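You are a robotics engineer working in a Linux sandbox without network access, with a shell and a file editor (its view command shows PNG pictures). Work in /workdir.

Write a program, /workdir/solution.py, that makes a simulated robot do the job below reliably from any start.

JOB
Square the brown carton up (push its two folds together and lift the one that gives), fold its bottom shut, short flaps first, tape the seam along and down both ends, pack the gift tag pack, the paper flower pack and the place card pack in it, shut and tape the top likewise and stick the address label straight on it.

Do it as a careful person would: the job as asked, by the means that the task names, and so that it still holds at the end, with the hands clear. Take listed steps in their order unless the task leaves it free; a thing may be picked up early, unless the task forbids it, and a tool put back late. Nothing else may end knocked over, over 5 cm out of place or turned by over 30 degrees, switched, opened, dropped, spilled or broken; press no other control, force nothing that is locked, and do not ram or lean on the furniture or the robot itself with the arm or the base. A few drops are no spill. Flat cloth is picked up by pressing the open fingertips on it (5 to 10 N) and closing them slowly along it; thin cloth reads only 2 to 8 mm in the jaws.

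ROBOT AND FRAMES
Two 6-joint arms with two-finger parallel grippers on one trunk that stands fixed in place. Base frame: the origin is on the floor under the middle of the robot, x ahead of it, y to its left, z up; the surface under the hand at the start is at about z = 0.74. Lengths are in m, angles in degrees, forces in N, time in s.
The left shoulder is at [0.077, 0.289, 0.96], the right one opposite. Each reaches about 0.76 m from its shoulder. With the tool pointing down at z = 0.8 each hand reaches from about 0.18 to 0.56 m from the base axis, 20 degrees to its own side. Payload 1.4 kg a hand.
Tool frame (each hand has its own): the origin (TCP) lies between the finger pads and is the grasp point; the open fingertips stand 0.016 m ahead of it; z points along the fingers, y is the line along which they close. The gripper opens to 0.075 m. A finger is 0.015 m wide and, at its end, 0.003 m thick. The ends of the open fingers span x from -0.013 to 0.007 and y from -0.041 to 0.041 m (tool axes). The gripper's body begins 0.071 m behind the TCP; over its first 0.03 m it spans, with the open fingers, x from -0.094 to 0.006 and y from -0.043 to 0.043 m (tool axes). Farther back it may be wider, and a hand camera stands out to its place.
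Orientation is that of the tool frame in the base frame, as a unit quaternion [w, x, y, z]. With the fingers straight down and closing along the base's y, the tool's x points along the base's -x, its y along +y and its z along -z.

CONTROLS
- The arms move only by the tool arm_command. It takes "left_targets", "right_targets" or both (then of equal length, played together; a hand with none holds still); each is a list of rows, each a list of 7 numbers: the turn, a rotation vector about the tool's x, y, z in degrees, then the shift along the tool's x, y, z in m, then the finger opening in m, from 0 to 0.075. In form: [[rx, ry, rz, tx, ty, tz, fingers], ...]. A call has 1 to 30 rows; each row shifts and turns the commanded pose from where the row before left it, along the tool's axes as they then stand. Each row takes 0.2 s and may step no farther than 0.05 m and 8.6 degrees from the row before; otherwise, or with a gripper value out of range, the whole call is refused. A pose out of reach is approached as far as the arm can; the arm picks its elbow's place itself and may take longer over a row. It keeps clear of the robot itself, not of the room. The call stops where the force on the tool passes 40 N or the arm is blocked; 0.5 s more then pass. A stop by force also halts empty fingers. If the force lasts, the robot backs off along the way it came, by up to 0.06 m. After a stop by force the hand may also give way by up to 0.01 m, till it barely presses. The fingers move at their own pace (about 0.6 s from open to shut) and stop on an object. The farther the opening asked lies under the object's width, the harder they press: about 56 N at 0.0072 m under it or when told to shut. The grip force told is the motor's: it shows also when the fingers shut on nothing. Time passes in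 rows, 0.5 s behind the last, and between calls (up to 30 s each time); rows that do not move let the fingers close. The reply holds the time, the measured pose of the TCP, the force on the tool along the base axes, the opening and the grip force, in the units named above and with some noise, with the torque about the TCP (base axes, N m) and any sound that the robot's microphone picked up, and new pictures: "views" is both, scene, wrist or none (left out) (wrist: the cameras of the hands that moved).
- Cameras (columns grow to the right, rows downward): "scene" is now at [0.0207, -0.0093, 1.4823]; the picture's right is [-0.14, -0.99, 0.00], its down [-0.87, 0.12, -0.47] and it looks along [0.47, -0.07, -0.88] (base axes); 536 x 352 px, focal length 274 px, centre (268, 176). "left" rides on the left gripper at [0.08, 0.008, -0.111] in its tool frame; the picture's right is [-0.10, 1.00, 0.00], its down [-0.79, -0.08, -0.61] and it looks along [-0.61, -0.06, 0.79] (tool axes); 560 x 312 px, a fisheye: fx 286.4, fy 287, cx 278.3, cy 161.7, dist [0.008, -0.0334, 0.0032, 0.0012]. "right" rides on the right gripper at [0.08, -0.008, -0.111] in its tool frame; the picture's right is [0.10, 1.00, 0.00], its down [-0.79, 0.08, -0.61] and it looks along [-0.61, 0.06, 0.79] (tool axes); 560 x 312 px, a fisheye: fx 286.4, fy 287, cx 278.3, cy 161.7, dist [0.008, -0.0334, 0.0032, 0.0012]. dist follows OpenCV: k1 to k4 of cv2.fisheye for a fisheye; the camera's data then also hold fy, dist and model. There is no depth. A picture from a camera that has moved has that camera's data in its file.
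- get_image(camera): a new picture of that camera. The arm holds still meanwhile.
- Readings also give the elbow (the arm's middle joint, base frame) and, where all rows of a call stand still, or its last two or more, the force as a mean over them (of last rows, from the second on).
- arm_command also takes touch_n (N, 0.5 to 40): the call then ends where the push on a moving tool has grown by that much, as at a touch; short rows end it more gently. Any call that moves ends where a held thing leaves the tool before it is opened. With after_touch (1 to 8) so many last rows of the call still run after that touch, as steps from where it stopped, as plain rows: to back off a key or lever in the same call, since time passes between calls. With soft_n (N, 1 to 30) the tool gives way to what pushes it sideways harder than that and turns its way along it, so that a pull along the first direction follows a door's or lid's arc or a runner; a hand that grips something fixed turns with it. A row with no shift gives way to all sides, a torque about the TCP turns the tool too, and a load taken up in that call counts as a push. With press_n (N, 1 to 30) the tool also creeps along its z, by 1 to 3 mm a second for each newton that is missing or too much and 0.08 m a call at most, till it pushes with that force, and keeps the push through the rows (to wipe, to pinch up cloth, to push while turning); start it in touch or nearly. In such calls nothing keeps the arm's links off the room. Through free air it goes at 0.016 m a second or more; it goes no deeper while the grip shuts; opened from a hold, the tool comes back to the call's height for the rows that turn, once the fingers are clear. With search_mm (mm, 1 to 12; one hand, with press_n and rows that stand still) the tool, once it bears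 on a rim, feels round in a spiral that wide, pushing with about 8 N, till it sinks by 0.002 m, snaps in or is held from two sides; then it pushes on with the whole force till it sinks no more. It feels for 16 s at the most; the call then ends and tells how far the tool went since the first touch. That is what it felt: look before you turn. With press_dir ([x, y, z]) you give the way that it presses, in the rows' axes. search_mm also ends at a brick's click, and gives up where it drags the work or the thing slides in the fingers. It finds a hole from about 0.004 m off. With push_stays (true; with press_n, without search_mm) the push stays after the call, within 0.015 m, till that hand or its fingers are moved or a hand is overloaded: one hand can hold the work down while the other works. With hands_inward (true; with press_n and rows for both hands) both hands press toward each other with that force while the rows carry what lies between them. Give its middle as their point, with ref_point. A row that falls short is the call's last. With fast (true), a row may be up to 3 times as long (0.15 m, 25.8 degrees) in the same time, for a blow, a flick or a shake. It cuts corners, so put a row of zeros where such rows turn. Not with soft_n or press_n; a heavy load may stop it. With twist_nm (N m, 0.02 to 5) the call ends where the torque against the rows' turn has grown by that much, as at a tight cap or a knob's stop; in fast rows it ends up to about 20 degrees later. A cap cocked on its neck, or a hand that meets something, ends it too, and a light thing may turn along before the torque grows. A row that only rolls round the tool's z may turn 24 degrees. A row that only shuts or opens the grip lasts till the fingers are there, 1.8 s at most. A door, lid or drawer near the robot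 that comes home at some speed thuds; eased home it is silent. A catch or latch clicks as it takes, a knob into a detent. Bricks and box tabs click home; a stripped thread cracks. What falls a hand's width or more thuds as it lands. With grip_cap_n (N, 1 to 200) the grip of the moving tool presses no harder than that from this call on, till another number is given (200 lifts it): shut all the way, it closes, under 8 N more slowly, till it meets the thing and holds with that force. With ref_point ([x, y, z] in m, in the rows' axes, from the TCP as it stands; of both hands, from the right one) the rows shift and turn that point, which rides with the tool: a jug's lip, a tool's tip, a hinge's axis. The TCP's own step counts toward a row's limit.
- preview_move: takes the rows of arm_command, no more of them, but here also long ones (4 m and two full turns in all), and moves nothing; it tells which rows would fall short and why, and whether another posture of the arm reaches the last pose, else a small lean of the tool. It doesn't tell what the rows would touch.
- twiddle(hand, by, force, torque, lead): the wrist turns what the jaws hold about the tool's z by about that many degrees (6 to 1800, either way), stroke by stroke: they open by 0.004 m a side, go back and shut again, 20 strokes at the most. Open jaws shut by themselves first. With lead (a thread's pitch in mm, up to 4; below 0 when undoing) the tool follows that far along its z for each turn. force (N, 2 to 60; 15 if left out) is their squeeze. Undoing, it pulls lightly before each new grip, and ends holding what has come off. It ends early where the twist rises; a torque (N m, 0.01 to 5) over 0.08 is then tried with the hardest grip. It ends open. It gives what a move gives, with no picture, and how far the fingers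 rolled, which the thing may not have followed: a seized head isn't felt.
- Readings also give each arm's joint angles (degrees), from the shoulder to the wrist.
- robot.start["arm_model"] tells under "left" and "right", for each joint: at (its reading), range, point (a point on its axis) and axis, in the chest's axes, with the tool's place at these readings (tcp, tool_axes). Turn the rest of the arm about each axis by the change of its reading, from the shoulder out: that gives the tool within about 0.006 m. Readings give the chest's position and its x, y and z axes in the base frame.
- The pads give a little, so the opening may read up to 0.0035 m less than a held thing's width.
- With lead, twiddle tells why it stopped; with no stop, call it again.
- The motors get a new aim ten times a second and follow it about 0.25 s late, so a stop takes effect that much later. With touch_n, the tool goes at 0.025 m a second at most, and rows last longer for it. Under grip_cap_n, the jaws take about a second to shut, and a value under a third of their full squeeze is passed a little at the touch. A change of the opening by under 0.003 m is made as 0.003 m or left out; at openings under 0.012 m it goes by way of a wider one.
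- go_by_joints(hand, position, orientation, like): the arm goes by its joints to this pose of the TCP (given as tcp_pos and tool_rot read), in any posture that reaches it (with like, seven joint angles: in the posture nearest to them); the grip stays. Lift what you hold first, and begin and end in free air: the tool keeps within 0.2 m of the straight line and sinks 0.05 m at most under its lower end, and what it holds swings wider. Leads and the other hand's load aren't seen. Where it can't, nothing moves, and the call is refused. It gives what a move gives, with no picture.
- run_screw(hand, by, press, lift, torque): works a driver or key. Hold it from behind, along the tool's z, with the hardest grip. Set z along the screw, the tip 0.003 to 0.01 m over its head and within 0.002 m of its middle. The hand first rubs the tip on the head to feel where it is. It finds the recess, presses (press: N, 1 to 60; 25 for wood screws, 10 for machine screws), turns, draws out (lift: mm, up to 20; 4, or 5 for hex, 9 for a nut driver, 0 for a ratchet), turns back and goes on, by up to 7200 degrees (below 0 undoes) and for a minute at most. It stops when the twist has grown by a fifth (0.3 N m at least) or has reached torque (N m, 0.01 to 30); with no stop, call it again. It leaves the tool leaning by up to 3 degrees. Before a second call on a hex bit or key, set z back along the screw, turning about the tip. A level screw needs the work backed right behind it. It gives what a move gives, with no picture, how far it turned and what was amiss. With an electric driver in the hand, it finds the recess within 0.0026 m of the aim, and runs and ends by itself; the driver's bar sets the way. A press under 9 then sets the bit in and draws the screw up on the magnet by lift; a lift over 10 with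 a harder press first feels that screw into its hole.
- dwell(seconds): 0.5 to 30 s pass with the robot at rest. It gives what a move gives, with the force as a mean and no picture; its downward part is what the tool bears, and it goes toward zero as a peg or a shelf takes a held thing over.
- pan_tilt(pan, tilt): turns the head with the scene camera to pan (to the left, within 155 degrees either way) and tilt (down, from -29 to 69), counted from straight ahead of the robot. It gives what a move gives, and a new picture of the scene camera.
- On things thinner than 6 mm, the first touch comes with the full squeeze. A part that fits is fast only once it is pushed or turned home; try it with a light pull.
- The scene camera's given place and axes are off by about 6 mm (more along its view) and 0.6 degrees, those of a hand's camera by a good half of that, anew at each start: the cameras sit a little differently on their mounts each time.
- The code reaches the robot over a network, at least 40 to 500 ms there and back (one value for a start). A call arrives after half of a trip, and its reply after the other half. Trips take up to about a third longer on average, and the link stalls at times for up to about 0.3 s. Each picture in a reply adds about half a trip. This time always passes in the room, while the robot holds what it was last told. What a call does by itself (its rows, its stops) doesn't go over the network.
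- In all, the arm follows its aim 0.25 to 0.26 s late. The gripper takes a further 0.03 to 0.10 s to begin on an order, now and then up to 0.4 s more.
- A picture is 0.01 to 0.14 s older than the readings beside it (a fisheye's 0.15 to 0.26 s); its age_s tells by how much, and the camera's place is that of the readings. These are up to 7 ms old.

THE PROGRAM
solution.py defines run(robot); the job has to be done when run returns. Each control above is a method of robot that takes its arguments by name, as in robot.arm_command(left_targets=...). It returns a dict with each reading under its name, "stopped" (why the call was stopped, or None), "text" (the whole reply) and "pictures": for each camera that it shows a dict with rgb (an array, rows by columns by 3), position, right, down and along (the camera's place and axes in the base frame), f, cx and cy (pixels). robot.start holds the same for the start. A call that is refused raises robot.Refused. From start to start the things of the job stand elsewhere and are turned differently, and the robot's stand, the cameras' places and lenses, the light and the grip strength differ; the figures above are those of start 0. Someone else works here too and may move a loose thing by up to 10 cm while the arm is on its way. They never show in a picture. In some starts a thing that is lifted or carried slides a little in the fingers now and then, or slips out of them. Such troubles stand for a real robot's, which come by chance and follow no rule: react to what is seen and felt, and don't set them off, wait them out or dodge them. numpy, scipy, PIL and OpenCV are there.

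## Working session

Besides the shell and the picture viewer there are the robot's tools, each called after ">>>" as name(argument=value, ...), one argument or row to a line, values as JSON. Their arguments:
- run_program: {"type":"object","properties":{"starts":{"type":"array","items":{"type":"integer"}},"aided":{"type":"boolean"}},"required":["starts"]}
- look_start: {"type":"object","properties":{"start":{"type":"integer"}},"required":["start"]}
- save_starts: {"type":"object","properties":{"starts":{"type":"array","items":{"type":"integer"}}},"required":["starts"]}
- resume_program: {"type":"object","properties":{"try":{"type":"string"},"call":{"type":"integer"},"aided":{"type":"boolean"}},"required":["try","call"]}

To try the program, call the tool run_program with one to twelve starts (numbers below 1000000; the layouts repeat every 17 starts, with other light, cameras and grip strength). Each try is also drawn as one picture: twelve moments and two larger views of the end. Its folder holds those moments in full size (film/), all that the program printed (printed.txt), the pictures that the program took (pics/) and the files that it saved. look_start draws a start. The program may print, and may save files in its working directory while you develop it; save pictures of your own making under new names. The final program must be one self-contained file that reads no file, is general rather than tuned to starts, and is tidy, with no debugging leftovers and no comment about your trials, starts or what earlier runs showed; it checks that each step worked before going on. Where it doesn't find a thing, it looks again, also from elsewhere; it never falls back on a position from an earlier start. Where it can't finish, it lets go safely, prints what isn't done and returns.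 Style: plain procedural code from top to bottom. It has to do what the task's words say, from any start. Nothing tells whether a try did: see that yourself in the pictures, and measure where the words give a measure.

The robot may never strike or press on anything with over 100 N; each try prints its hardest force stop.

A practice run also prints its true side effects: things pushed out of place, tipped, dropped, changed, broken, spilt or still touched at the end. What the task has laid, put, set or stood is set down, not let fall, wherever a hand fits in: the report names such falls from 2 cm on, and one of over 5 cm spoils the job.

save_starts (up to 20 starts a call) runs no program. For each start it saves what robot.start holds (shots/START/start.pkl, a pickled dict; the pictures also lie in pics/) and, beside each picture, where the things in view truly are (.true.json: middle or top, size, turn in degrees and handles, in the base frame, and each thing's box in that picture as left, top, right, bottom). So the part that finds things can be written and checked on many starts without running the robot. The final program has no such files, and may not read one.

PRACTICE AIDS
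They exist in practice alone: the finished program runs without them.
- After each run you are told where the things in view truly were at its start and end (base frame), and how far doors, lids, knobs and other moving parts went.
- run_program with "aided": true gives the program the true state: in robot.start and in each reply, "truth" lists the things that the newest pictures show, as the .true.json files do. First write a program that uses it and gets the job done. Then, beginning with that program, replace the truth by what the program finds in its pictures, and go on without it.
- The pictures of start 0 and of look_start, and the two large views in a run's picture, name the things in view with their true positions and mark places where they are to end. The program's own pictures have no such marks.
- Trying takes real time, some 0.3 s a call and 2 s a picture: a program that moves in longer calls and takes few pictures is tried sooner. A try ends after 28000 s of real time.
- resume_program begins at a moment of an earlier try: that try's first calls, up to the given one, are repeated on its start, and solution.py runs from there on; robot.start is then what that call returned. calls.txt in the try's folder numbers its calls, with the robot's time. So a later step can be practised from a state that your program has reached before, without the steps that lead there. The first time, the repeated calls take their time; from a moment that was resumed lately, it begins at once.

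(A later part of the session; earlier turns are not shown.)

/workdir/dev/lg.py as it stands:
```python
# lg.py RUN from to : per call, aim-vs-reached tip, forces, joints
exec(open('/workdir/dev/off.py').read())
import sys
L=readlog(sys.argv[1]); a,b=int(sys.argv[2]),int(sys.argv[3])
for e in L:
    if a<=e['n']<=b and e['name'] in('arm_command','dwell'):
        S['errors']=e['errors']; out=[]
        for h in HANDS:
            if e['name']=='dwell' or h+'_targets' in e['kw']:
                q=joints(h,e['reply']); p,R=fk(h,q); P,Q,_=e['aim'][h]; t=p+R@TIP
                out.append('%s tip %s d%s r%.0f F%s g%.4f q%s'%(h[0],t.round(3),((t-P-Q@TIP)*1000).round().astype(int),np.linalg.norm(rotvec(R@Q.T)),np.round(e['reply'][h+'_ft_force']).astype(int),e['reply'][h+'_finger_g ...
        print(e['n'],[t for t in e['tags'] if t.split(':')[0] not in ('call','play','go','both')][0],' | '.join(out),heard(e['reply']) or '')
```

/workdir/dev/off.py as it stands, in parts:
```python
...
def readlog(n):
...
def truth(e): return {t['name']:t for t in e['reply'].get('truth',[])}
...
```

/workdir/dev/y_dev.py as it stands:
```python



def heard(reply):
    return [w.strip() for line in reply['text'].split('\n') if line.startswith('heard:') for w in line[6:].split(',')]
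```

View /workdir/pics/a.png

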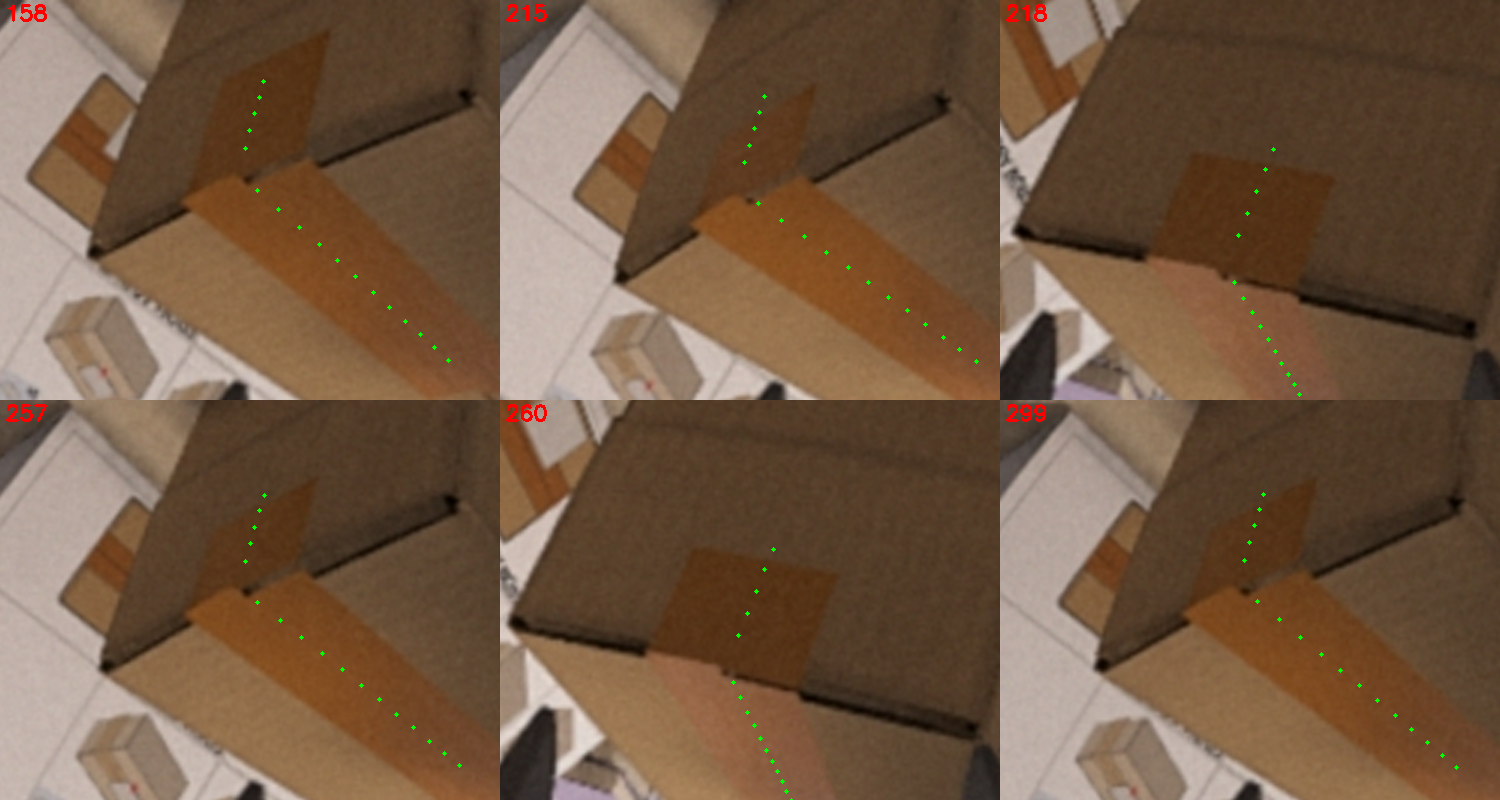

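```bash
cd /workdir; cat /tmp/w2.py; python3 /tmp/w2.py 100_start117 2>&1 | head -60
```

```text
exec(open('/workdir/dev/off.py').read())
import sys
for r in sys.argv[1:]:
    L=readlog(r); E={e['n']:e for e in L}
    for e in L:
        if e['name']=='arm_command' and 'left_targets' in e['kw'] and any(t.startswith('roll:') for t in e['tags']) and E[e['n']-1]['tags'][3].split(':')[0] in('lay_strip','tape_half') and e['n']+4 in E:
            out=[]
            for n in range(e['n'],e['n']+4):
                tr=stateat(r,n); S['reply']=E[n]['reply']; rim,W=carton()
                at=(roller()[0]-rim)@W*1000; lt=(fingertips('left')-rim)@W*1000
                out.append('y%4.0f z%3.0f L%3.0f F%2.0f/%2.0f %s'%(at[1],at[2],lt[1],-E[n]['reply']['right_ft_force'][1],E[n]['reply']['left_ft_force'][1],''.join(w[0] for w in heard(E[n]['reply']) if w!='nothing').ljust(3)))
            print(r,e['n'],' | '.join(out))
100_start117 145 y-133 z -5 L118 F-1/ 0     | y-117 z-10 L113 F 9/ 9 r   | y-117 z-58 L113 F 7/ 8 r   | y-116 z -1 L113 F10/ 8    
100_start117 202 y-134 z -6 L116 F-1/ 0     | y-117 z-14 L112 F 9/ 9 r   | y-118 z-59 L112 F 7/ 9     | y-117 z -4 L112 F 5/ 8    
100_start117 244 y-135 z -4 L115 F-1/ 2     | y-116 z-11 L112 F10/ 7 r   | y-115 z-57 L112 F 8/ 7 r   | y-114 z -4 L112 F 8/ 7    
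100_start117 286 y-135 z -4 L115 F-0/ 1     | y-112 z-12 L110 F 9/10 r   | y-112 z-58 L110 F 9/10     | y-111 z -5 L109 F 8/ 9    
100_start117 486 y-134 z -4 L117 F-1/ 2     | y-118 z-13 L113 F 7/ 7 r   | y-118 z-59 L113 F 6/ 8 rsr | y-117 z -6 L113 F 8/ 6 rsr
100_start117 534 y-138 z -4 L116 F 0/ 2     | y-119 z-11 L111 F 8/ 6 r   | y-120 z-57 L111 F 6/ 6 rsr | y-119 z -5 L111 F 8/ 6 rsr
```

```bash
cd /workdir; python3 dev/lg.py 100_start117 138 152 | cut -c1-220;  python3 dev/lg.py 100_start117 195 207 | cut -c1-220; python3 dev/lg.py 100_start117 286 290 | cut -c1-220; python3 - <<'EOF'
exec(open('/workdir/dev/off.py').read())
L=readlog('100_start117')
for e in L:
    if e['n'] in (145,146,147,148,202,203,204,205,287,288):
        r=e['reply']; print(e['n'],r['right_gripper_force'],r['right_ft_torque'],r['right_joint angles'],list(truth(e)))
EOF
```

```text
138 swing_gun:1403 r tip [ 0.462 -0.434  1.157] d[ 2 -1  4] r1 F[ 2  0 -6] g0.0219 q[-18 124 -15] 
139 roll:1588 r tip [ 0.458 -0.233  1.148] d[1 0 1] r0 F[ 0 -1  0] g0.0219 q[-26 132 -13] 
140 roll:1588 r tip [ 0.457 -0.213  1.116] d[ 2  0 19] r3 F[-2 -1  1] g0.0219 q[-24 141 -28] 
141 roll:1588 r tip [ 0.455 -0.186  1.114] d[ 1 -3 -2] r1 F[-2 -3  2] g0.0219 q[-22 136 -22] ['rip', 'rip']
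142 roll:1588 r tip [ 0.458 -0.256  1.113] d[ 1 -3 -3] r1 F[1 0 3] g0.0219 q[-27 139 -20] ['rip', 'rip']
143 roll:1588 r tip [ 0.459 -0.315  1.113] d[ 0 -2 -3] r1 F[-2  1  3] g0.0219 q[-27 139 -19] ['rip']
144 lay_strip:1612 l tip [ 0.428 -0.029  0.878] d[-1  0  1] r0 F[ 0 -1  1] g0.0000 q[35 89 27] 
145 roll:1588 l tip [ 0.428 -0.043  0.878] d[-1  1  1] r0 F[-2  0  0] g0.0000 q[36 87 27] | r tip [ 0.462 -0.346  1.092] d[ 1 -1  0] r0 F[ 0  1 -2] g0.0219 q[-24 142 -26] 
146 roll:1588 l tip [ 0.43  -0.048  0.88 ] d[ 0 -4  3] r2 F[-4  9  0] g0.0000 q[37 86 27] | r tip [ 0.462 -0.332  1.087] d[1 7 2] r2 F[ 1 -9 -2] g0.0219 q[-24 144 -29] ['rip']
147 roll:1588 l tip [ 0.43  -0.048  0.88 ] d[ 0 -4  3] r2 F[-3  8  1] g0.0000 q[37 87 27] | r tip [ 0.461 -0.333  1.038] d[ 0  6 -4] r2 F[ 1 -7 -2] g0.0219 q[-18 152 -41] ['rip']
148 roll:1588 l tip [ 0.43  -0.048  0.88 ] d[ 0 -4  3] r2 F[-3  8  0] g0.0000 q[37 86 27] | r tip [ 0.461 -0.331  1.096] d[1 8 3] r2 F[  3 -10  -2] g0.0219 q[-24 143 -27] 
149 roll:1588 l tip [ 0.428 -0.014  0.935] d[-1  0 -2] r0 F[ 0  0 -1] g0.0000 q[30 83 39] | r tip [ 0.464 -0.444  1.159] d[ 1 -1  3] r1 F[-2  2 -6] g0.0219 q[-16 123 -15] ['snap']
150 swing_gun:1403 r tip [ 0.38  -0.586  0.793] d[ 0 -1  2] r0 F[-2  3 -4] g0.0219 q[42 87 53] 
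151 lay_gun:1454 r tip [ 0.381 -0.586  0.788] d[ 1 -1  2] r0 F[ 0  1 -3] g0.0219 q[43 87 52] 
152 lay_gun:1455 r tip [ 0.381 -0.589  0.747] d[ 1 -4  1] r1 F[-1 -1  1] g0.0219 q[47 90 45] 
195 swing_gun:1403 r tip [ 0.488 -0.442  1.154] d[ 2 -2  2] r1 F[ 1 -1 -6] g0.0219 q[ -9 119 -17] 
196 roll:1588 r tip [ 0.463 -0.242  1.15 ] d[0 0 3] r1 F[ 0  0 -6] g0.0219 q[-26 131 -13] 
197 roll:1588 r tip [ 0.461 -0.222  1.116] d[ 2  0 19] r4 F[-1 -1  1] g0.0219 q[-25 142 -29] 
198 roll:1588 r tip [ 0.456 -0.195  1.113] d[ 0 -3 -2] r1 F[-1 -2  2] g0.0219 q[-24 138 -21] ['rip', 'rip']
199 roll:1588 r tip [ 0.466 -0.265  1.113] d[ 0 -3 -2] r1 F[-2  1  0] g0.0219 q[-25 138 -20] ['rip']
200 roll:1588 r tip [ 0.473 -0.324  1.113] d[ 0 -3 -2] r1 F[-1  2  2] g0.0219 q[-22 136 -22] ['rip', 'rip']
201 lay_strip:1612 l tip [ 0.414 -0.043  0.878] d[-1 -1  1] r0 F[1 0 1] g0.0000 q[31 96 21] 
202 roll:1588 l tip [ 0.416 -0.057  0.878] d[-1 -1  1] r0 F[-2  0  0] g0.0000 q[33 93 21] | r tip [ 0.478 -0.354  1.092] d[ 0 -1  0] r0 F[-1  1 -2] g0.0219 q[-17 139 -29] 
203 roll:1588 l tip [ 0.417 -0.061  0.879] d[ 0 -5  2] r1 F[-4  9 -1] g0.0000 q[34 93 21] | r tip [ 0.476 -0.34   1.082] d[-1  6 -1] r2 F[ 2 -9 -4] g0.0219 q[-17 141 -31] ['rip']
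204 roll:1588 l tip [ 0.417 -0.061  0.879] d[ 0 -5  2] r1 F[-3  9  0] g0.0000 q[34 93 21] | r tip [ 0.476 -0.341  1.037] d[-1  6 -4] r2 F[ 1 -7 -2] g0.0219 q[-12 148 -42] 
205 roll:1588 l tip [ 0.417 -0.061  0.879] d[ 0 -5  2] r1 F[-3  8 -1] g0.0000 q[34 93 21] | r tip [ 0.477 -0.339  1.092] d[0 7 0] r2 F[-2 -5 -7] g0.0219 q[-18 139 -29] 
206 roll:1588 l tip [ 0.413 -0.028  0.935] d[-1 -2 -2] r0 F[ 0  1 -2] g0.0000 q[26 90 33] | r tip [ 0.49  -0.452  1.158] d[ 1 -2  3] r1 F[-4  2 -7] g0.0219 q[ -8 117 -17] ['snap']
207 swing_gun:1403 r tip [ 0.381 -0.586  0.794] d[ 1 -1  3] r0 F[-2  3 -4] g0.0219 q[42 87 53] 
286 roll:1588 l tip [ 0.423 -0.062  0.877] d[ 0 -2  0] r0 F[-1  1  0] g0.0000 q[37 88 25] | r tip [ 0.465 -0.362  1.093] d[ 0 -2  0] r0 F[ 4  0 -3] g0.0219 q[-21 141 -27] 
287 roll:1588 l tip [ 0.423 -0.067  0.881] d[ 0 -7  4] r2 F[-4 10 -2] g0.0000 q[37 87 24] | r tip [ 0.463 -0.344  1.085] d[-1 11  0] r3 F[ 0 -9 -3] g0.0223 q[-21 143 -29] ['rip']
288 roll:1588 l tip [ 0.423 -0.067  0.881] d[ 0 -7  4] r2 F[-3 10  0] g0.0000 q[37 87 24] | r tip [ 0.463 -0.345  1.037] d[-2  9 -6] r4 F[ 3 -9 -1] g0.0223 q[-16 150 -40] 
289 roll:1588 l tip [ 0.423 -0.068  0.882] d[ 0 -8  5] r2 F[-2  9  0] g0.0000 q[37 87 24] | r tip [ 0.464 -0.343  1.09 ] d[-1 11 -3] r3 F[ 0 -8 -6] g0.0225 q[-22 142 -27] 
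290 roll:1588 l tip [ 0.422 -0.031  0.935] d[ 1 -1 -2] r0 F[ 4 -3  0] g0.0000 q[30 85 36] | r tip [ 0.47  -0.459  1.159] d[ 0 -1  3] r1 F[-3  3 -7] g0.0219 q[-12 120 -17] ['snap']
145 55.8 [0.08, 0.04, -0.03] [-13.7, -23.7, 0.0, 142.5, -26.3, 75.1, 9.9] ['brown carton', 'gift tag pack', 'paper flower pack', 'place card pack', 'address label', 'brown carton left wall', 'brown carton left bottom flap', 'blue tape gun', 'brown carton left top flap', 'brown carton front bottom flap', 'brown carton back bottom flap', 'brown carton back wall', 'brown carton front top flap', 'brown carton right bottom flap', 'brown carton right wall', 'label feeder']
146 55.7 [-1.35, -0.04, 0.07] [-11.8, -23.6, 0.0, 144.2, -28.6, 75.1, 11.1] ['brown carton', 'gift tag pack', 'paper flower pack', 'place card pack', 'address label', 'brown carton left wall', 'brown carton left bottom flap', 'blue tape gun', 'brown carton left top flap', 'brown carton front bottom flap', 'brown carton back bottom flap', 'brown carton back wall', 'brown carton front top flap', 'brown carton right bottom flap', 'brown carton right wall', 'carton leaflet']
147 55.8 [-1.32, -0.08, -0.03] [-12.1, -18.4, 0.0, 152.1, -40.7, 74.9, 11.0] ['brown carton', 'gift tag pack', 'paper flower pack', 'place card pack', 'address label', 'brown carton left wall', 'brown carton left bottom flap', 'blue tape gun', 'brown carton left top flap', 'brown carton front bottom flap', 'brown carton back bottom flap', 'brown carton back wall', 'brown carton right bottom flap', 'brown carton front top flap', 'brown carton right wall', 'carton leaflet']
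148 56.3 [-1.28, 0.09, 0.18] [-12.0, -24.2, 0.0, 142.7, -26.8, 74.5, 11.2] ['brown carton', 'gift tag pack', 'paper flower pack', 'place card pack', 'address label', 'brown carton left wall', 'brown carton left bottom flap', 'blue tape gun', 'brown carton left top flap', 'brown carton front bottom flap', 'brown carton back bottom flap', 'brown carton back wall', 'brown carton front top flap', 'brown carton right bottom flap', 'brown carton right wall', 'carton leaflet']
202 56.0 [0.08, 0.08, -0.01] [-18.0, -17.4, 0.0, 138.7, -28.7, 65.4, 9.7] ['brown carton', 'gift tag pack', 'brown carton inside', 'paper flower pack', 'place card pack', 'address label', 'brown carton right wall', 'brown carton right bottom flap', 'blue tape gun', 'brown carton right top flap', 'brown carton back bottom flap', 'brown carton front bottom flap', 'brown carton back wall', 'brown carton back top flap', 'brown carton left wall', 'brown carton left top flap']
203 56.1 [-1.31, -0.19, 0.07] [-16.8, -17.4, 0.0, 140.8, -30.5, 64.3, 10.7] ['brown carton', 'gift tag pack', 'brown carton inside', 'paper flower pack', 'place card pack', 'address label', 'brown carton right wall', 'brown carton right bottom flap', 'blue tape gun', 'brown carton right top flap', 'brown carton back bottom flap', 'brown carton front bottom flap', 'brown carton back wall', 'brown carton back top flap', 'brown carton left wall', 'brown carton left top flap']
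204 55.9 [-1.27, -0.14, 0.02] [-16.8, -12.3, 0.0, 147.8, -42.0, 64.8, 10.4] ['brown carton', 'gift tag pack', 'brown carton inside', 'paper flower pack', 'place card pack', 'address label', 'brown carton right wall', 'brown carton right bottom flap', 'blue tape gun', 'brown carton right top flap', 'brown carton back bottom flap', 'brown carton front bottom flap', 'brown carton back wall', 'brown carton back top flap', 'brown carton left wall', 'brown carton left top flap']
205 56.1 [-1.33, -0.22, 0.01] [-16.7, -17.8, 0.0, 139.0, -28.5, 64.3, 10.8] ['brown carton', 'gift tag pack', 'brown carton inside', 'paper flower pack', 'place card pack', 'address label', 'brown carton right wall', 'brown carton right bottom flap', 'blue tape gun', 'brown carton right top flap', 'brown carton back bottom flap', 'brown carton front bottom flap', 'brown carton back wall', 'brown carton back top flap', 'brown carton left wall', 'brown carton left top flap']
287 56.1 [-1.66, -0.05, -0.02] [-16.9, -21.3, 0.0, 142.8, -28.8, 66.8, 11.1] ['brown carton', 'gift tag pack', 'brown carton inside', 'paper flower pack', 'place card pack', 'address label', 'brown carton right wall', 'brown carton right bottom flap', 'blue tape gun', 'brown carton right top flap', 'brown carton back bottom flap', 'brown carton front bottom flap', 'brown carton back wall', 'brown carton back top flap', 'brown carton left wall', 'brown carton left top flap']
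288 56.0 [-1.75, -0.03, 0.08] [-17.1, -16.0, 0.0, 150.1, -40.2, 66.7, 11.0] ['brown carton', 'gift tag pack', 'brown carton inside', 'paper flower pack', 'place card pack', 'address label', 'brown carton right wall', 'brown carton right bottom flap', 'blue tape gun', 'brown carton right top flap', 'brown carton back bottom flap', 'brown carton front bottom flap', 'brown carton back wall', 'brown carton back top flap', 'brown carton left wall', 'brown carton left top flap']
```

```bash
cd /workdir; ls; ls src dev; wc -l src/*; cat dev/mk.sh; ls runs 2>/dev/null | tail -20
```

```text
__pycache__
bak
dev
pics
runs
shots
solution.py
src
start0
dev:
b.sh
c1.py
c2.py
c3.py
cam.py
common.py
diag.py
dq.py
dry.py
dv.py
e1.py
e2.py
e3.py
e4.py
e5.py
e6.py
e7.py
ed.py
f1.py
f2.py
f3.py
f4.py
geo.py
job.py
kin.py
l1.py
lay.pkl
lay.py
lg.py
lib0.py
mk.sh
mont.py
mot.py
off.py
p1.py
p2.py
p3.py
p4.py
p5.py
proxy.py
q1.py
q2.py
q3.py
q4.py
r1.py
r2.py
r3.py
r4.py
r5.py
r6.py
s1.py
s2.py
s3.py
s4.py
s5.py
sph.py
sv.py
t1.py
t2.py
t3.py
t4.py
t5.py
v.py
x1.py
x10.py
x2.py
x3.py
x4.py
x5.py
x6.py
x7.py
x8.py
x9.py
y_dev.py
z_dev.py

src:
a_arm.py
b_plan.py
c_move.py
d_see.py
e_things.py
f_survey.py
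g_carton.py
h_fold.py
i_tape.py
j_pack.py
k_run.py
  146 src/a_arm.py
  101 src/b_plan.py
  212 src/c_move.py
  233 src/d_see.py
   89 src/e_things.py
  182 src/f_survey.py
  133 src/g_carton.py
  267 src/h_fold.py
  402 src/i_tape.py
  221 src/j_pack.py
   83 src/k_run.py
 2069 total
#!/bin/bash
# mk.sh [X.py] [RUNDIR CALL]: dev build; mk.sh final: clean build
cd /workdir
if [ "$1" = final ]; then cat src/?_*.py | grep -v "#dev$" > solution.py; python3 -m py_compile solution.py && date; exit; fi
cat src/?_*.py dev/y_dev.py dev/diag.py dev/common.py > solution.py; [ -n "$1" ] && [ "$1" != - ] && cat dev/$1 >> solution.py
python3 - "$2" "$3" >> solution.py <<'PY'
import sys,glob,pickle,base64
if sys.argv[1]:
    call=int(sys.argv[2])
    f=open(glob.glob('/workdir/runs/%s*'%sys.argv[1])[0]+'/state.pkl','rb'); st=None
    while True:
        try: n,*s=pickle.load(f)
        except EOFError: break
        if n==call: st=s
    assert st is not None
    print('\nRESUME_CALL=%d\nRESUME=%r'%(call,base64.b64encode(pickle.dumps(st))))
else: print('\nRESUME_CALL=0\nRESUME=None')
PY
cat dev/z_dev.py >> solution.py; python3 -m py_compile solution.py && date
095_start77
096_start77
097_start77
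098_start77
099_start66
099_start77
099_start78
099_start84
100_start102
100_start103
100_start105
100_start106
100_start108
100_start110
100_start111
100_start112
100_start114
100_start115
100_start116
100_start117
```

```bash
cd /workdir; cat src/i_tape.py
```

```text
# ---------------------------------------------------------------- the tape gun

# A grip is the tool's place and axes in the gun's frame, and how far it slants across the handle.
TAPING_GRIP = (HANDLE, frame(-Z, X), 0)
ROLLING_GRIP = (vec(-0.215, 0.033, -0.005), rot(Y, -45) @ DOWN, 0)
MOVING_GRIPS = [(vec(min(-0.215, lean / 1000 - 0.2), 0.033, 0.003 if slant else -0.005),
                 rot(X, slant) @ rot(Y, -lean) @ rot(Z, flip) @ DOWN, slant)
                for slant in (0, -20, 20, -35, 35, -50)
                for lean, flip in ((0, 0), (10, 0), (20, 0), (30, 0), (38, 0), (15, 180), (0, 180), (-15, 180), (-30, 180), (-40, 180))]


def gun_goal(roller, axes, force=None, weight=4.0):
    """The right hand's goal that has the gun's roller at a place, pushing with that force."""
    at, R, _ = S['gun grip']
    return roller + axes @ at, axes @ R, [(f, (point - at) @ R) for f, point in ((force, NOTHING), (Z * weight, ROLL)) if np.any(f)]


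def lying(v, up=0.0):
    """The roller's place and the axes of the gun that lies at v."""
    return flat(v, GUN_HEIGHT + up) - rot(Z, v[2]) @ GUN_MIDDLE, rot(Z, v[2])


def at_handle(grip, v, back=0.0):
    """The right hand's goal at the handle of the lying gun, or that far before it."""
    (at, R, slant), (roller, G) = grip, lying(v)
    return roller + G @ (at + rot(X, slant) @ Z * back), G @ R, []


def roller():
    """Where the gun's roller is, and the gun's axes."""
    (p, R), (at, G, _) = pose('right'), S['gun grip']
    return p - R @ G.T @ at, R @ G.T


def swing_gun(to, axes):
    start, first = roller()
    v = rotvec(first.T @ axes)
    go(right=[gun_goal(start + (to - start) * t, first @ turn(v * t)) for t in np.linspace(0.1, 1, 10)], step=0.04)


def parking_place():
    """A place for the gun, clear of the carton while that is flat, where the hand can take it in the grip for taping."""
    places = (WHERE['flat carton'], squaring_place()) if 'flat carton' in ROOM else ()
    carton_room = [(flat(v, GUN_HEIGHT), rot(Z, v[2]), vec(0.122, 0.186, 0.1)) for v in places]
    for y in np.arange(-0.585, -0.72, -0.01):
        heading = math.degrees(math.atan2(y + 0.3, 0.32)) + 78
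        G = rot(Z, heading)
        place = vec(0.38, y, GUN_HEIGHT) - G @ HANDLE
        if all(outside(place + G @ ROLL, box) > 0.115 and outside(place, box) > 0.06 for box in carton_room):
            break
    return vec(*(place + G @ GUN_MIDDLE)[:2], heading)


def grip_ease(grip, *places):
    """How well the hand gets to the gun in a grip, and with it to these places; 3 is enough."""
    leeways = [leeway(ik('right', *at_handle(grip, v, 0.04)[:2])) for v in (WHERE['gun'], *places)]
    return min(3, ease('right', at_handle(grip, WHERE['gun'], 0.01), 0.055) + 3, *leeways)


def take_gun(grips, *places):
    """Takes the gun up in the first of these grips that serves for these places. In a slanting one it only takes hold of it."""
    for _ in range(4):
        grip = max(grips, key=lambda grip: grip_ease(grip, *places))
        if leeway(ik('right', *at_handle(grip, WHERE['gun'])[:2])) < -19:
            raise Trouble('the tape gun is out of reach')
        at, R, slants = grip
        if not reach_over('right', 'gun', at_handle((at + X * 0.08 * (R[0, 0] > 0), R, slants), WHERE['gun'], 0.13)):
            continue
        go(right=[at_handle(grip, WHERE['gun'], back) for back in (0.05, 0)], step=0.025, grip=0.052 if slants else 0.06)
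        fingers('right', 0.0, hold=4 if slants else 2, squeeze=8 if slants else 200)
        if 0.017 < gap('right') < (0.045 if slants else 0.027):
            S.setdefault('gun home', WHERE['gun'])
            S['gun grip'], S['held']['right'] = grip, 'gun'
            del ROOM['gun']
            if not slants:
                go(right=[gun_goal(*lying(WHERE['gun'], 0.04))], step=0.02)
            return
        fingers('right', 0.06)
        go(right=[at_handle(grip, WHERE['gun'], 0.1)])
    raise Trouble('the tape gun cannot be gripped')


def lay_gun(v):
    """Carries the gun to a place and lays it down. In a slanting grip it is only dragged there."""
    grip = S['gun grip']
    if grip[2]:
        go(right=[at_handle(grip, v)], step=0.015)
    else:
        go(right=[gun_goal(*lying(v, 0.04))], step=0.035)
        go(right=[gun_goal(*lying(v, 0.008)), at_handle(grip, v)], step=0.014)
    let_go('right', 0.052 if grip[2] else 0.06)
    note('gun', v)
    go(right=[at_handle(grip, v, 0.09)])


def topple_gun(v):
    """Pushes the gun that stands on its roll over onto its flat side. The fingertips rise with the roll's face."""
    def goal(R, out, up):
        return tip(flat(v, TABLE + up) - way * (0.027 + finger_stands_out(R, way, 0.02) + out), R)

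    def handiness(R):
        return min(8, ease('right', goal(R, 0.02, 0.068), 0.0), leeway(ik('right', *goal(R, -0.06, 0.116)[:2]))) + 3 * R[:, 2] @ way
    way = -rot(Z, v[2]) @ Y
    R = max((aimed(azimuth, tilt, roll) for tilt in (55, 40, 20) for azimuth in range(-120, 31, 15) for roll in (0, 90, -90)),
            key=handiness)
    travel(grip=0.0, right=goal(R, 0.03, 0.13))
    go(right=[goal(R, 0.02, 0.068)], step=0.02)
    go(right=[goal(R, -0.045, 0.114), goal(R, -0.06, 0.116), goal(R, -0.03, 0.17)], step=0.01)


def roll_gun_over():
    """Turns the upturned gun over in the hand till it leans toward its flat side, and lets it sink there."""
    carry_gun(parking_place())
    take_gun([ROLLING_GRIP])
    axes = rot(Z, -12) @ rot(Y, 43) @ rot(X, 124)
    place = vec(0.47, -0.51, TABLE + 0.063) - axes @ (GUN_MIDDLE + GUN_MIDDLE - ROLL)
    swing_gun(place + Z * 0.025, axes)
    go(right=[gun_goal(place, axes)], step=0.008)
    let_go('right', 0.06)
    p, R = pose('right')
    go(right=[(p - R[:, 2] * 0.06, R, []), (p - R[:, 2] * 0.07 + Z * 0.06, R, [])], step=0.012)
    ROOM['gun'] = [(vec(0.45, -0.55, TABLE), np.eye(3), vec(0.12, 0.12, 0.11))]


def drag_gun(to):
    """Slides the gun a part of the way to a place, under the fingertips."""
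    def handiness(R):
        q = np.array([ik('right', *tip(p, R)[:2]) for p in (start + Z * 0.05, start, end)])
        return min(20, 5 * leeway(q), 1000 * room_gap('right', q, 0.0, ['gun']).min()) - 10 * R[2, 2]
    S.setdefault('gun home', WHERE['gun'])
    start, way = flat(WHERE['gun'], GUN_HEIGHT + 0.027), flat(to - WHERE['gun'])
    end = start + unit(way) * min(0.12, np.linalg.norm(way))
    R = max((aimed(azimuth, tilt) for tilt in (0, 15, 30, 45) for azimuth in range(-90, 31, 15)), key=handiness)
    travel(grip=0.0, right=tip(start + Z * 0.05, R))
    drag('right', R, start, end)
    note('gun', WHERE['gun'] + end - start)


def sight_gun(pic, seen, reach, turns):
    """Adds what a picture shows to the place and the score of each stance, and notes the gun in the best one."""
    def model(v):
        return placed(gun_parts(stance, (pic['at'] - flat(v, GUN_HEIGHT)) @ rot(Z, v[2])), v)
    if 'carton' in WHERE:
        pic['free'] *= paint(pic, carton_model(WHERE['carton'])) == 0
    for stance, (guess, score) in seen.items():
        v, sure = sight(model, pic, guess, reach, turns, 0)
        if sure and v[0] < 0.74:
            seen[stance] = (v, score + sure)
    S['gun stance'] = max(seen, key=lambda stance: seen[stance][1])
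    note('gun', seen[S['gun stance']][0])
    return seen[S['gun stance']][1] > 0


def find_fallen_gun():
    travel(**AWAY)
    seen = dict.fromkeys(GUN_STANCES, (vec(0.48, -0.55, 0), 0))
    found = sight_gun(turn_head(-40, 56), seen, 0.3, every_turn('gun'))
    turn_head(*HEAD)
    if not found:
        find_again('gun')
        seen = dict.fromkeys(GUN_STANCES, (WHERE['gun'], 0))
    sight_gun(look_along('right', flat(WHERE['gun'], GUN_HEIGHT), vec(0.4, -0.2, -0.9)), seen, 0.08, np.arange(-30, 31, 7.5))


def right_gun():
    """Finds the gun wherever it has fallen, brings its handle within reach and turns it the right way up."""
    for _ in range(9):
        find_fallen_gun()
        v, parking = WHERE['gun'], parking_place()
        if S['gun stance'] not in ('flat', 'upturned'):
            topple_gun(v)
        elif np.linalg.norm(v[:2] - parking[:2]) > 0.05 and max(grip_ease(grip) for grip in MOVING_GRIPS if not grip[2]) < 0:
            drag_gun(parking)
        elif S['gun stance'] == 'upturned':
            roll_gun_over()
        else:
            return
    raise Trouble('the tape gun does not get the right way up')


def carry_gun(to):
    for _ in range(5):
        if np.linalg.norm(WHERE['gun'][:2] - to[:2]) < 0.025 and abs(wrap(WHERE['gun'][2] - to[2])) < 10:
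            return
        take_gun(MOVING_GRIPS, to)
        lay_gun(to)
        find_again('gun', ['right'])
    raise Trouble('the tape gun does not get to its place')


def move_gun(to):
    if S['attempt']:
        right_gun()
    carry_gun(to)


def park_gun():
    S['parking'] = parking_place()
    move_gun(S['parking'])


def put_gun_back():
    move_gun(S.get('gun home', WHERE['gun']))


# ---------------------------------------------------------------- taping

def holding_seam(up, down=0.0):
    """The left hand's goal with a fingertip on each long flap, near the seam's left end."""
    rim, W = carton()
    return tip(rim + W @ Y * 0.07 + Z * up, W @ rot(X, -48) @ rot(Z, -90) @ DOWN, -Z * down)


def backing(out=0.0, up=0.0, force=0.0):
    """The left hand's goal with its fingertips on the left end wall."""
    rim, W = carton()
    return tip(rim + W @ vec(0, 0.117 + out, up - 0.03), W @ rot(Y, -12) @ rot(X, -40) @ DOWN, -W @ Y * force)


def lay_strip():
    """Holds the long flaps shut and tapes the seam from beyond its middle to the right end and down that wall."""
    def roll(*stages, step=0.01, **other):
        go(right=[gun_goal(rim + W @ (drift + (0, y, z)), axes, W @ vec(0, *force)) for y, z, force in stages], step=step, **other)
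        trace((roller()[0] - rim) @ W - drift * Z)  #dev
        return (roller()[0] - rim) @ W - drift * Z

    def steer(*stages, **options):
        drift[0] -= roll(*stages, **options)[0]
    approach(lambda h: holding_seam(0.08), grip=0.052, hands=['left'])
    go(left=[holding_seam(*w) for w in ((0.04, 2), (0.02, 8), (0.003, 13))], step=0.012)
    rim, W = carton()
    axes, drift = frame(-W @ X, W @ vec(0, 0.105, -1)), np.zeros(3)
    top, end = 0.0155, -0.126
    S['parking'] = parking_place()
    take_gun([TAPING_GRIP])
    swing_gun(rim + W @ vec(0, -0.22, 0.055), axes)
    steer((-0.02, 0.05, (0, 0)), step=0.03)
    foresee_flaps(LONG, 90)
    for _ in range(3):
        z = roll((0, top - 0.016, (0, 0)))[2]
        drift[2] += z - top
        if z > top - 0.01:
            break
    steer((0, top, (0, -7)), (0.03, top, (0, -7)))
    steer((-0.04, top, (-1.5, -7)))
    steer((-0.1, top, (-1.5, -7)))
    go(left=[holding_seam(0.012), holding_seam(0.035), backing(0.02, 0.055), backing(0.014)], grip=0.0, step=0.025)
    roll((-0.112, top, (0, -6)), (-0.124, top - 0.006, (0, -2.5)), (-0.132, -0.008, (0, -0.5)), left=[backing()])
    push = 9.5 + 1.5 * S['strips'][0]
    for z, down in ((-0.016, 0), (-0.058, 1), (-0.008, -1)):
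        roll((end, z, (push, -down)), left=[backing(force=push - 1)], step=0.008)
    S['strips'][0] += 1
    roll((end - 0.012, -0.008, (0, 0)), (-0.23, 0.055, (0, 0)), left=[backing(0.004), backing(0.03, 0.06)], step=0.025)
    swing_gun(*lying(S['parking'], 0.045))
    lay_gun(S['parking'])


def tape_shows(pics, points, across):
    """Whether the pictures show tape at these points of the carton: they are warmer in colour than the card to their sides."""
    rim, W = carton()
    more = []
    for pic in pics:
        pixels = project(pic, rim + (points[:, None] + np.outer((-0.046, -0.038, -0.006, 0.006, 0.038, 0.046), X)) @ W.T)
        warm, free = sample(pic['warm'], pixels), sample(pic['free'], pixels).min(1) > 0.99
        facing = (pic['at'] - rim - points @ W.T) @ W @ across > 0.06
        more.append(np.where(free & facing, warm[:, 2:4].mean(1) - np.median(warm[:, [0, 1, 4, 5]], axis=1), -1))
    if np.sort(np.max(more, 0))[0] < 0.18: print('tape', np.sort(np.max(more, 0) * 100).round().astype(int)[[0, 1, -1]], end=' ')  #dev
    return np.mean(np.max(more, 0) > 0.1) > 0.9


def half_is_taped():
    """Tape has to show on the top and on the end wall. Where the light hides it, three strips and flaps that stay shut will do."""
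    pics = watch()
    if S['strips'][0] >= 3:
        return WHERE['carton'][LONG].min() > 75
    rim, W = carton()
    top, wall = np.outer(np.linspace(0.01, -0.105, 12), Y) + Z * 0.003, np.outer(np.linspace(-0.008, -0.04, 5), Z) - Y * 0.114
    if tape_shows(pics, top, Z) and tape_shows(pics, wall, -Y):
        return True
    pics.append(look_along('right', rim + W @ wall[2], W @ vec(0, 0.9, -0.4)))
    return tape_shows(pics, top, Z) and tape_shows(pics, wall, -Y)


def tape_right_half():
    move_gun(S['parking'])
    while not (S['strips'][0] and half_is_taped()):
        if S['strips'][0] > 3:
            raise Trouble('the tape does not stick')
        straighten()
        lay_strip()


# ---------------------------------------------------------------- turning the carton

def aimed(azimuth, tilt, roll=0):
    """The tool's axes when it leans from straight down toward a heading; unrolled, its camera is underneath."""
    return rot(Z, azimuth) @ rot(Y, -tilt) @ rot(Z, roll) @ DOWN


def finger_stands_out(R, way, depth):
    """How far the shut fingers reach from their tips in a level direction, within that height above the tips."""
    ends = np.array([(x, y, 0) for x in (-0.009, 0.006) for y in (-0.003, 0.003)])
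    roots = np.array([(x, y, -0.087) for x in (-0.095, 0.006) for y in (-0.026, 0.026)])
    points = np.vstack([ends + (roots - ends) * t for t in np.linspace(0, 1, 30)]) @ R.T
    return (points[points[:, 2] <= depth] @ way).max()


def push_round(contact, normal, wanted):
    """Turns the carton to the wanted heading with two fingertips on opposite walls, and brings it to the working spot."""
    def goal(h, t, out=0.0, up=0.0):
        (rim, _), s = carton(), SIDE[h]
        W = rot(Z, WHERE['carton'][2] + wrap(wanted - WHERE['carton'][2], 360) * t)
        outward = W @ normal * s
        R = aimed(-62, 48) if h == 'left' else aimed(65, 40)
        at = rim + flat(S['spot'] - rim) * t + W @ contact * s + Z * (up - 0.02)
        return tip(at + outward * (finger_stands_out(R, -outward, 0.022) + out), R)
    approach(goal, 0, 0.016, 0.05)
    for t in (0.33, 0.67, 1):
        v = WHERE['carton']
        foresee(S['stance'], np.r_[v[:2] + (S['spot'][:2] - v[:2]) * t, v[2] + wrap(wanted - v[2]) * t, v[3:]])
    both(goal, [(0, 0.016), (0,)], step=0.015)
    both(goal, [(t,) for t in np.linspace(0.1, 1, 10)], step=0.018)
    both(goal, [(1, 0.018), (1, 0.022, 0.065)], step=0.02)
    watch(turns=(-16, -8, 0, 8, 16))


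def rename_ends():
    """Counts the carton's ends the other way round."""
    v = WHERE['carton'].copy()
    v[2] = wrap(v[2] + 180)
    v[4:] = v[4:].reshape(-1, 2)[:, ::-1].ravel()
    note_carton(v)
    S['strips'].reverse()


def straighten(within=7):
    """Turns the carton till its seam runs from left to right, and keeps it near the working spot."""
    for _ in range(5):
        heading = WHERE['carton'][2]
        astray = np.linalg.norm(WHERE['carton'][:2] - S['spot'][:2]) > 0.045
        if abs(heading) < within and not astray:
            return
        if abs(heading) < (25 * astray if WHERE['carton'][LONG].min() > 30 else 50):
            slide_to_spot()
        elif abs(heading) > 40:
            push_round(vec(math.copysign(0.052, heading), 0.114, 0), Y, 0)
        else:
            push_round(vec(-0.079, math.copysign(0.082, heading), 0) * math.copysign(1, heading), -X * math.copysign(1, heading), 0)
    raise Trouble('the carton does not turn')


def half_turn():
    """Turns the taped half of the seam to the left."""
    S['spot'] = working_spot()
    for _ in range(6):
        if not S['strips'][0]:
            return straighten()
        if WHERE['carton'][2] < -85:
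            rename_ends()
        else:
            push_round(vec(-0.079, 0.082, 0), -X, -102)
    raise Trouble('the carton does not turn')


def clasp(h, part, angle, x, z, out=0.0, force=0.0):
    """A hand's goal with its fingertips on an end wall, that part of the way to the working spot. The hand rolls with the angle."""
    v, s = WHERE['carton'], SIDE[h]
    W = rot(Z, v[2] * (1 - part))
    R = rot(Y, angle - 55) @ rot(X, -58) @ rot(Z, 20) if h == 'left' else rot(Y, 0.55 * angle - 70) @ rot(X, 42) @ rot(Z, -45)
    return tip(flat(v) + (S['spot'] - flat(v)) * part + W @ vec(x, s * (0.117 + out), z), R @ DOWN, force * (0.03 * Z - s * W @ Y))


def slide_to_spot():
    """Slides the carton to the working spot between the fingertips."""
    z = STANCES[S['stance']][0] + 0.015
    approach(clasp, 0, 45, 0, z + 0.05, 0.035)
    foresee(S['stance'], np.r_[S['spot'][:2], 0, WHERE['carton'][3:]])
    both(clasp, [(0, 45, 0, z, 0.012)], step=0.02)
    both(clasp, [(0, 45, 0, z, 0, 1), (0, 45, 0, z, 0, 8), (1, 45, 0, z, 0, 8)], step=0.01)
    both(clasp, [(1, 45, 0, z), (1, 45, 0, z, 0.02), (1, 45, 0, z + 0.05, 0.04)], step=0.015)
    watch()


def tip_over():
    """Clasps the carton's end walls near the robot and lifts it, so that it swings over and lies with its open end to the robot."""
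    if S['stance'] != 'on its flaps':
        return
    straighten()
    S['spot'] = flat((0.425, working_spot(-0.21, 0.2)[1]))
    approach(clasp, 0, 0, -0.046, 0.87, 0.035)
    for stance in ('upright', 'lying'):
        foresee(stance, np.r_[S['spot'][:2], np.zeros(6)])
    both(clasp, [(0, 0, -0.046, 0.84, 0.012)], step=0.02)
    both(clasp, [(0, 0, -0.046, 0.84, 0, 1), (0, 0, -0.046, 0.84, 0, 16)], step=0.008)
    both(clasp, [(*w, 0, 16) for w in ((0.1, 15, -0.038, 0.872), (0.3, 30, -0.025, 0.893), (0.6, 45, -0.012, 0.905), (0.9, 60, 0, 0.906),
                                       (1, 80, -0.004, 0.886), (1, 90, -0.014, 0.862))], step=0.012)
    both(clasp, [(1, 90, -0.014, 0.866), (1, 90, -0.014, 0.868, 0.02), (1, 60, -0.03, 0.92, 0.04)], step=0.015)
    watch()
    if S['stance'] == 'on its flaps':
        raise Trouble('the carton does not tip over')
```

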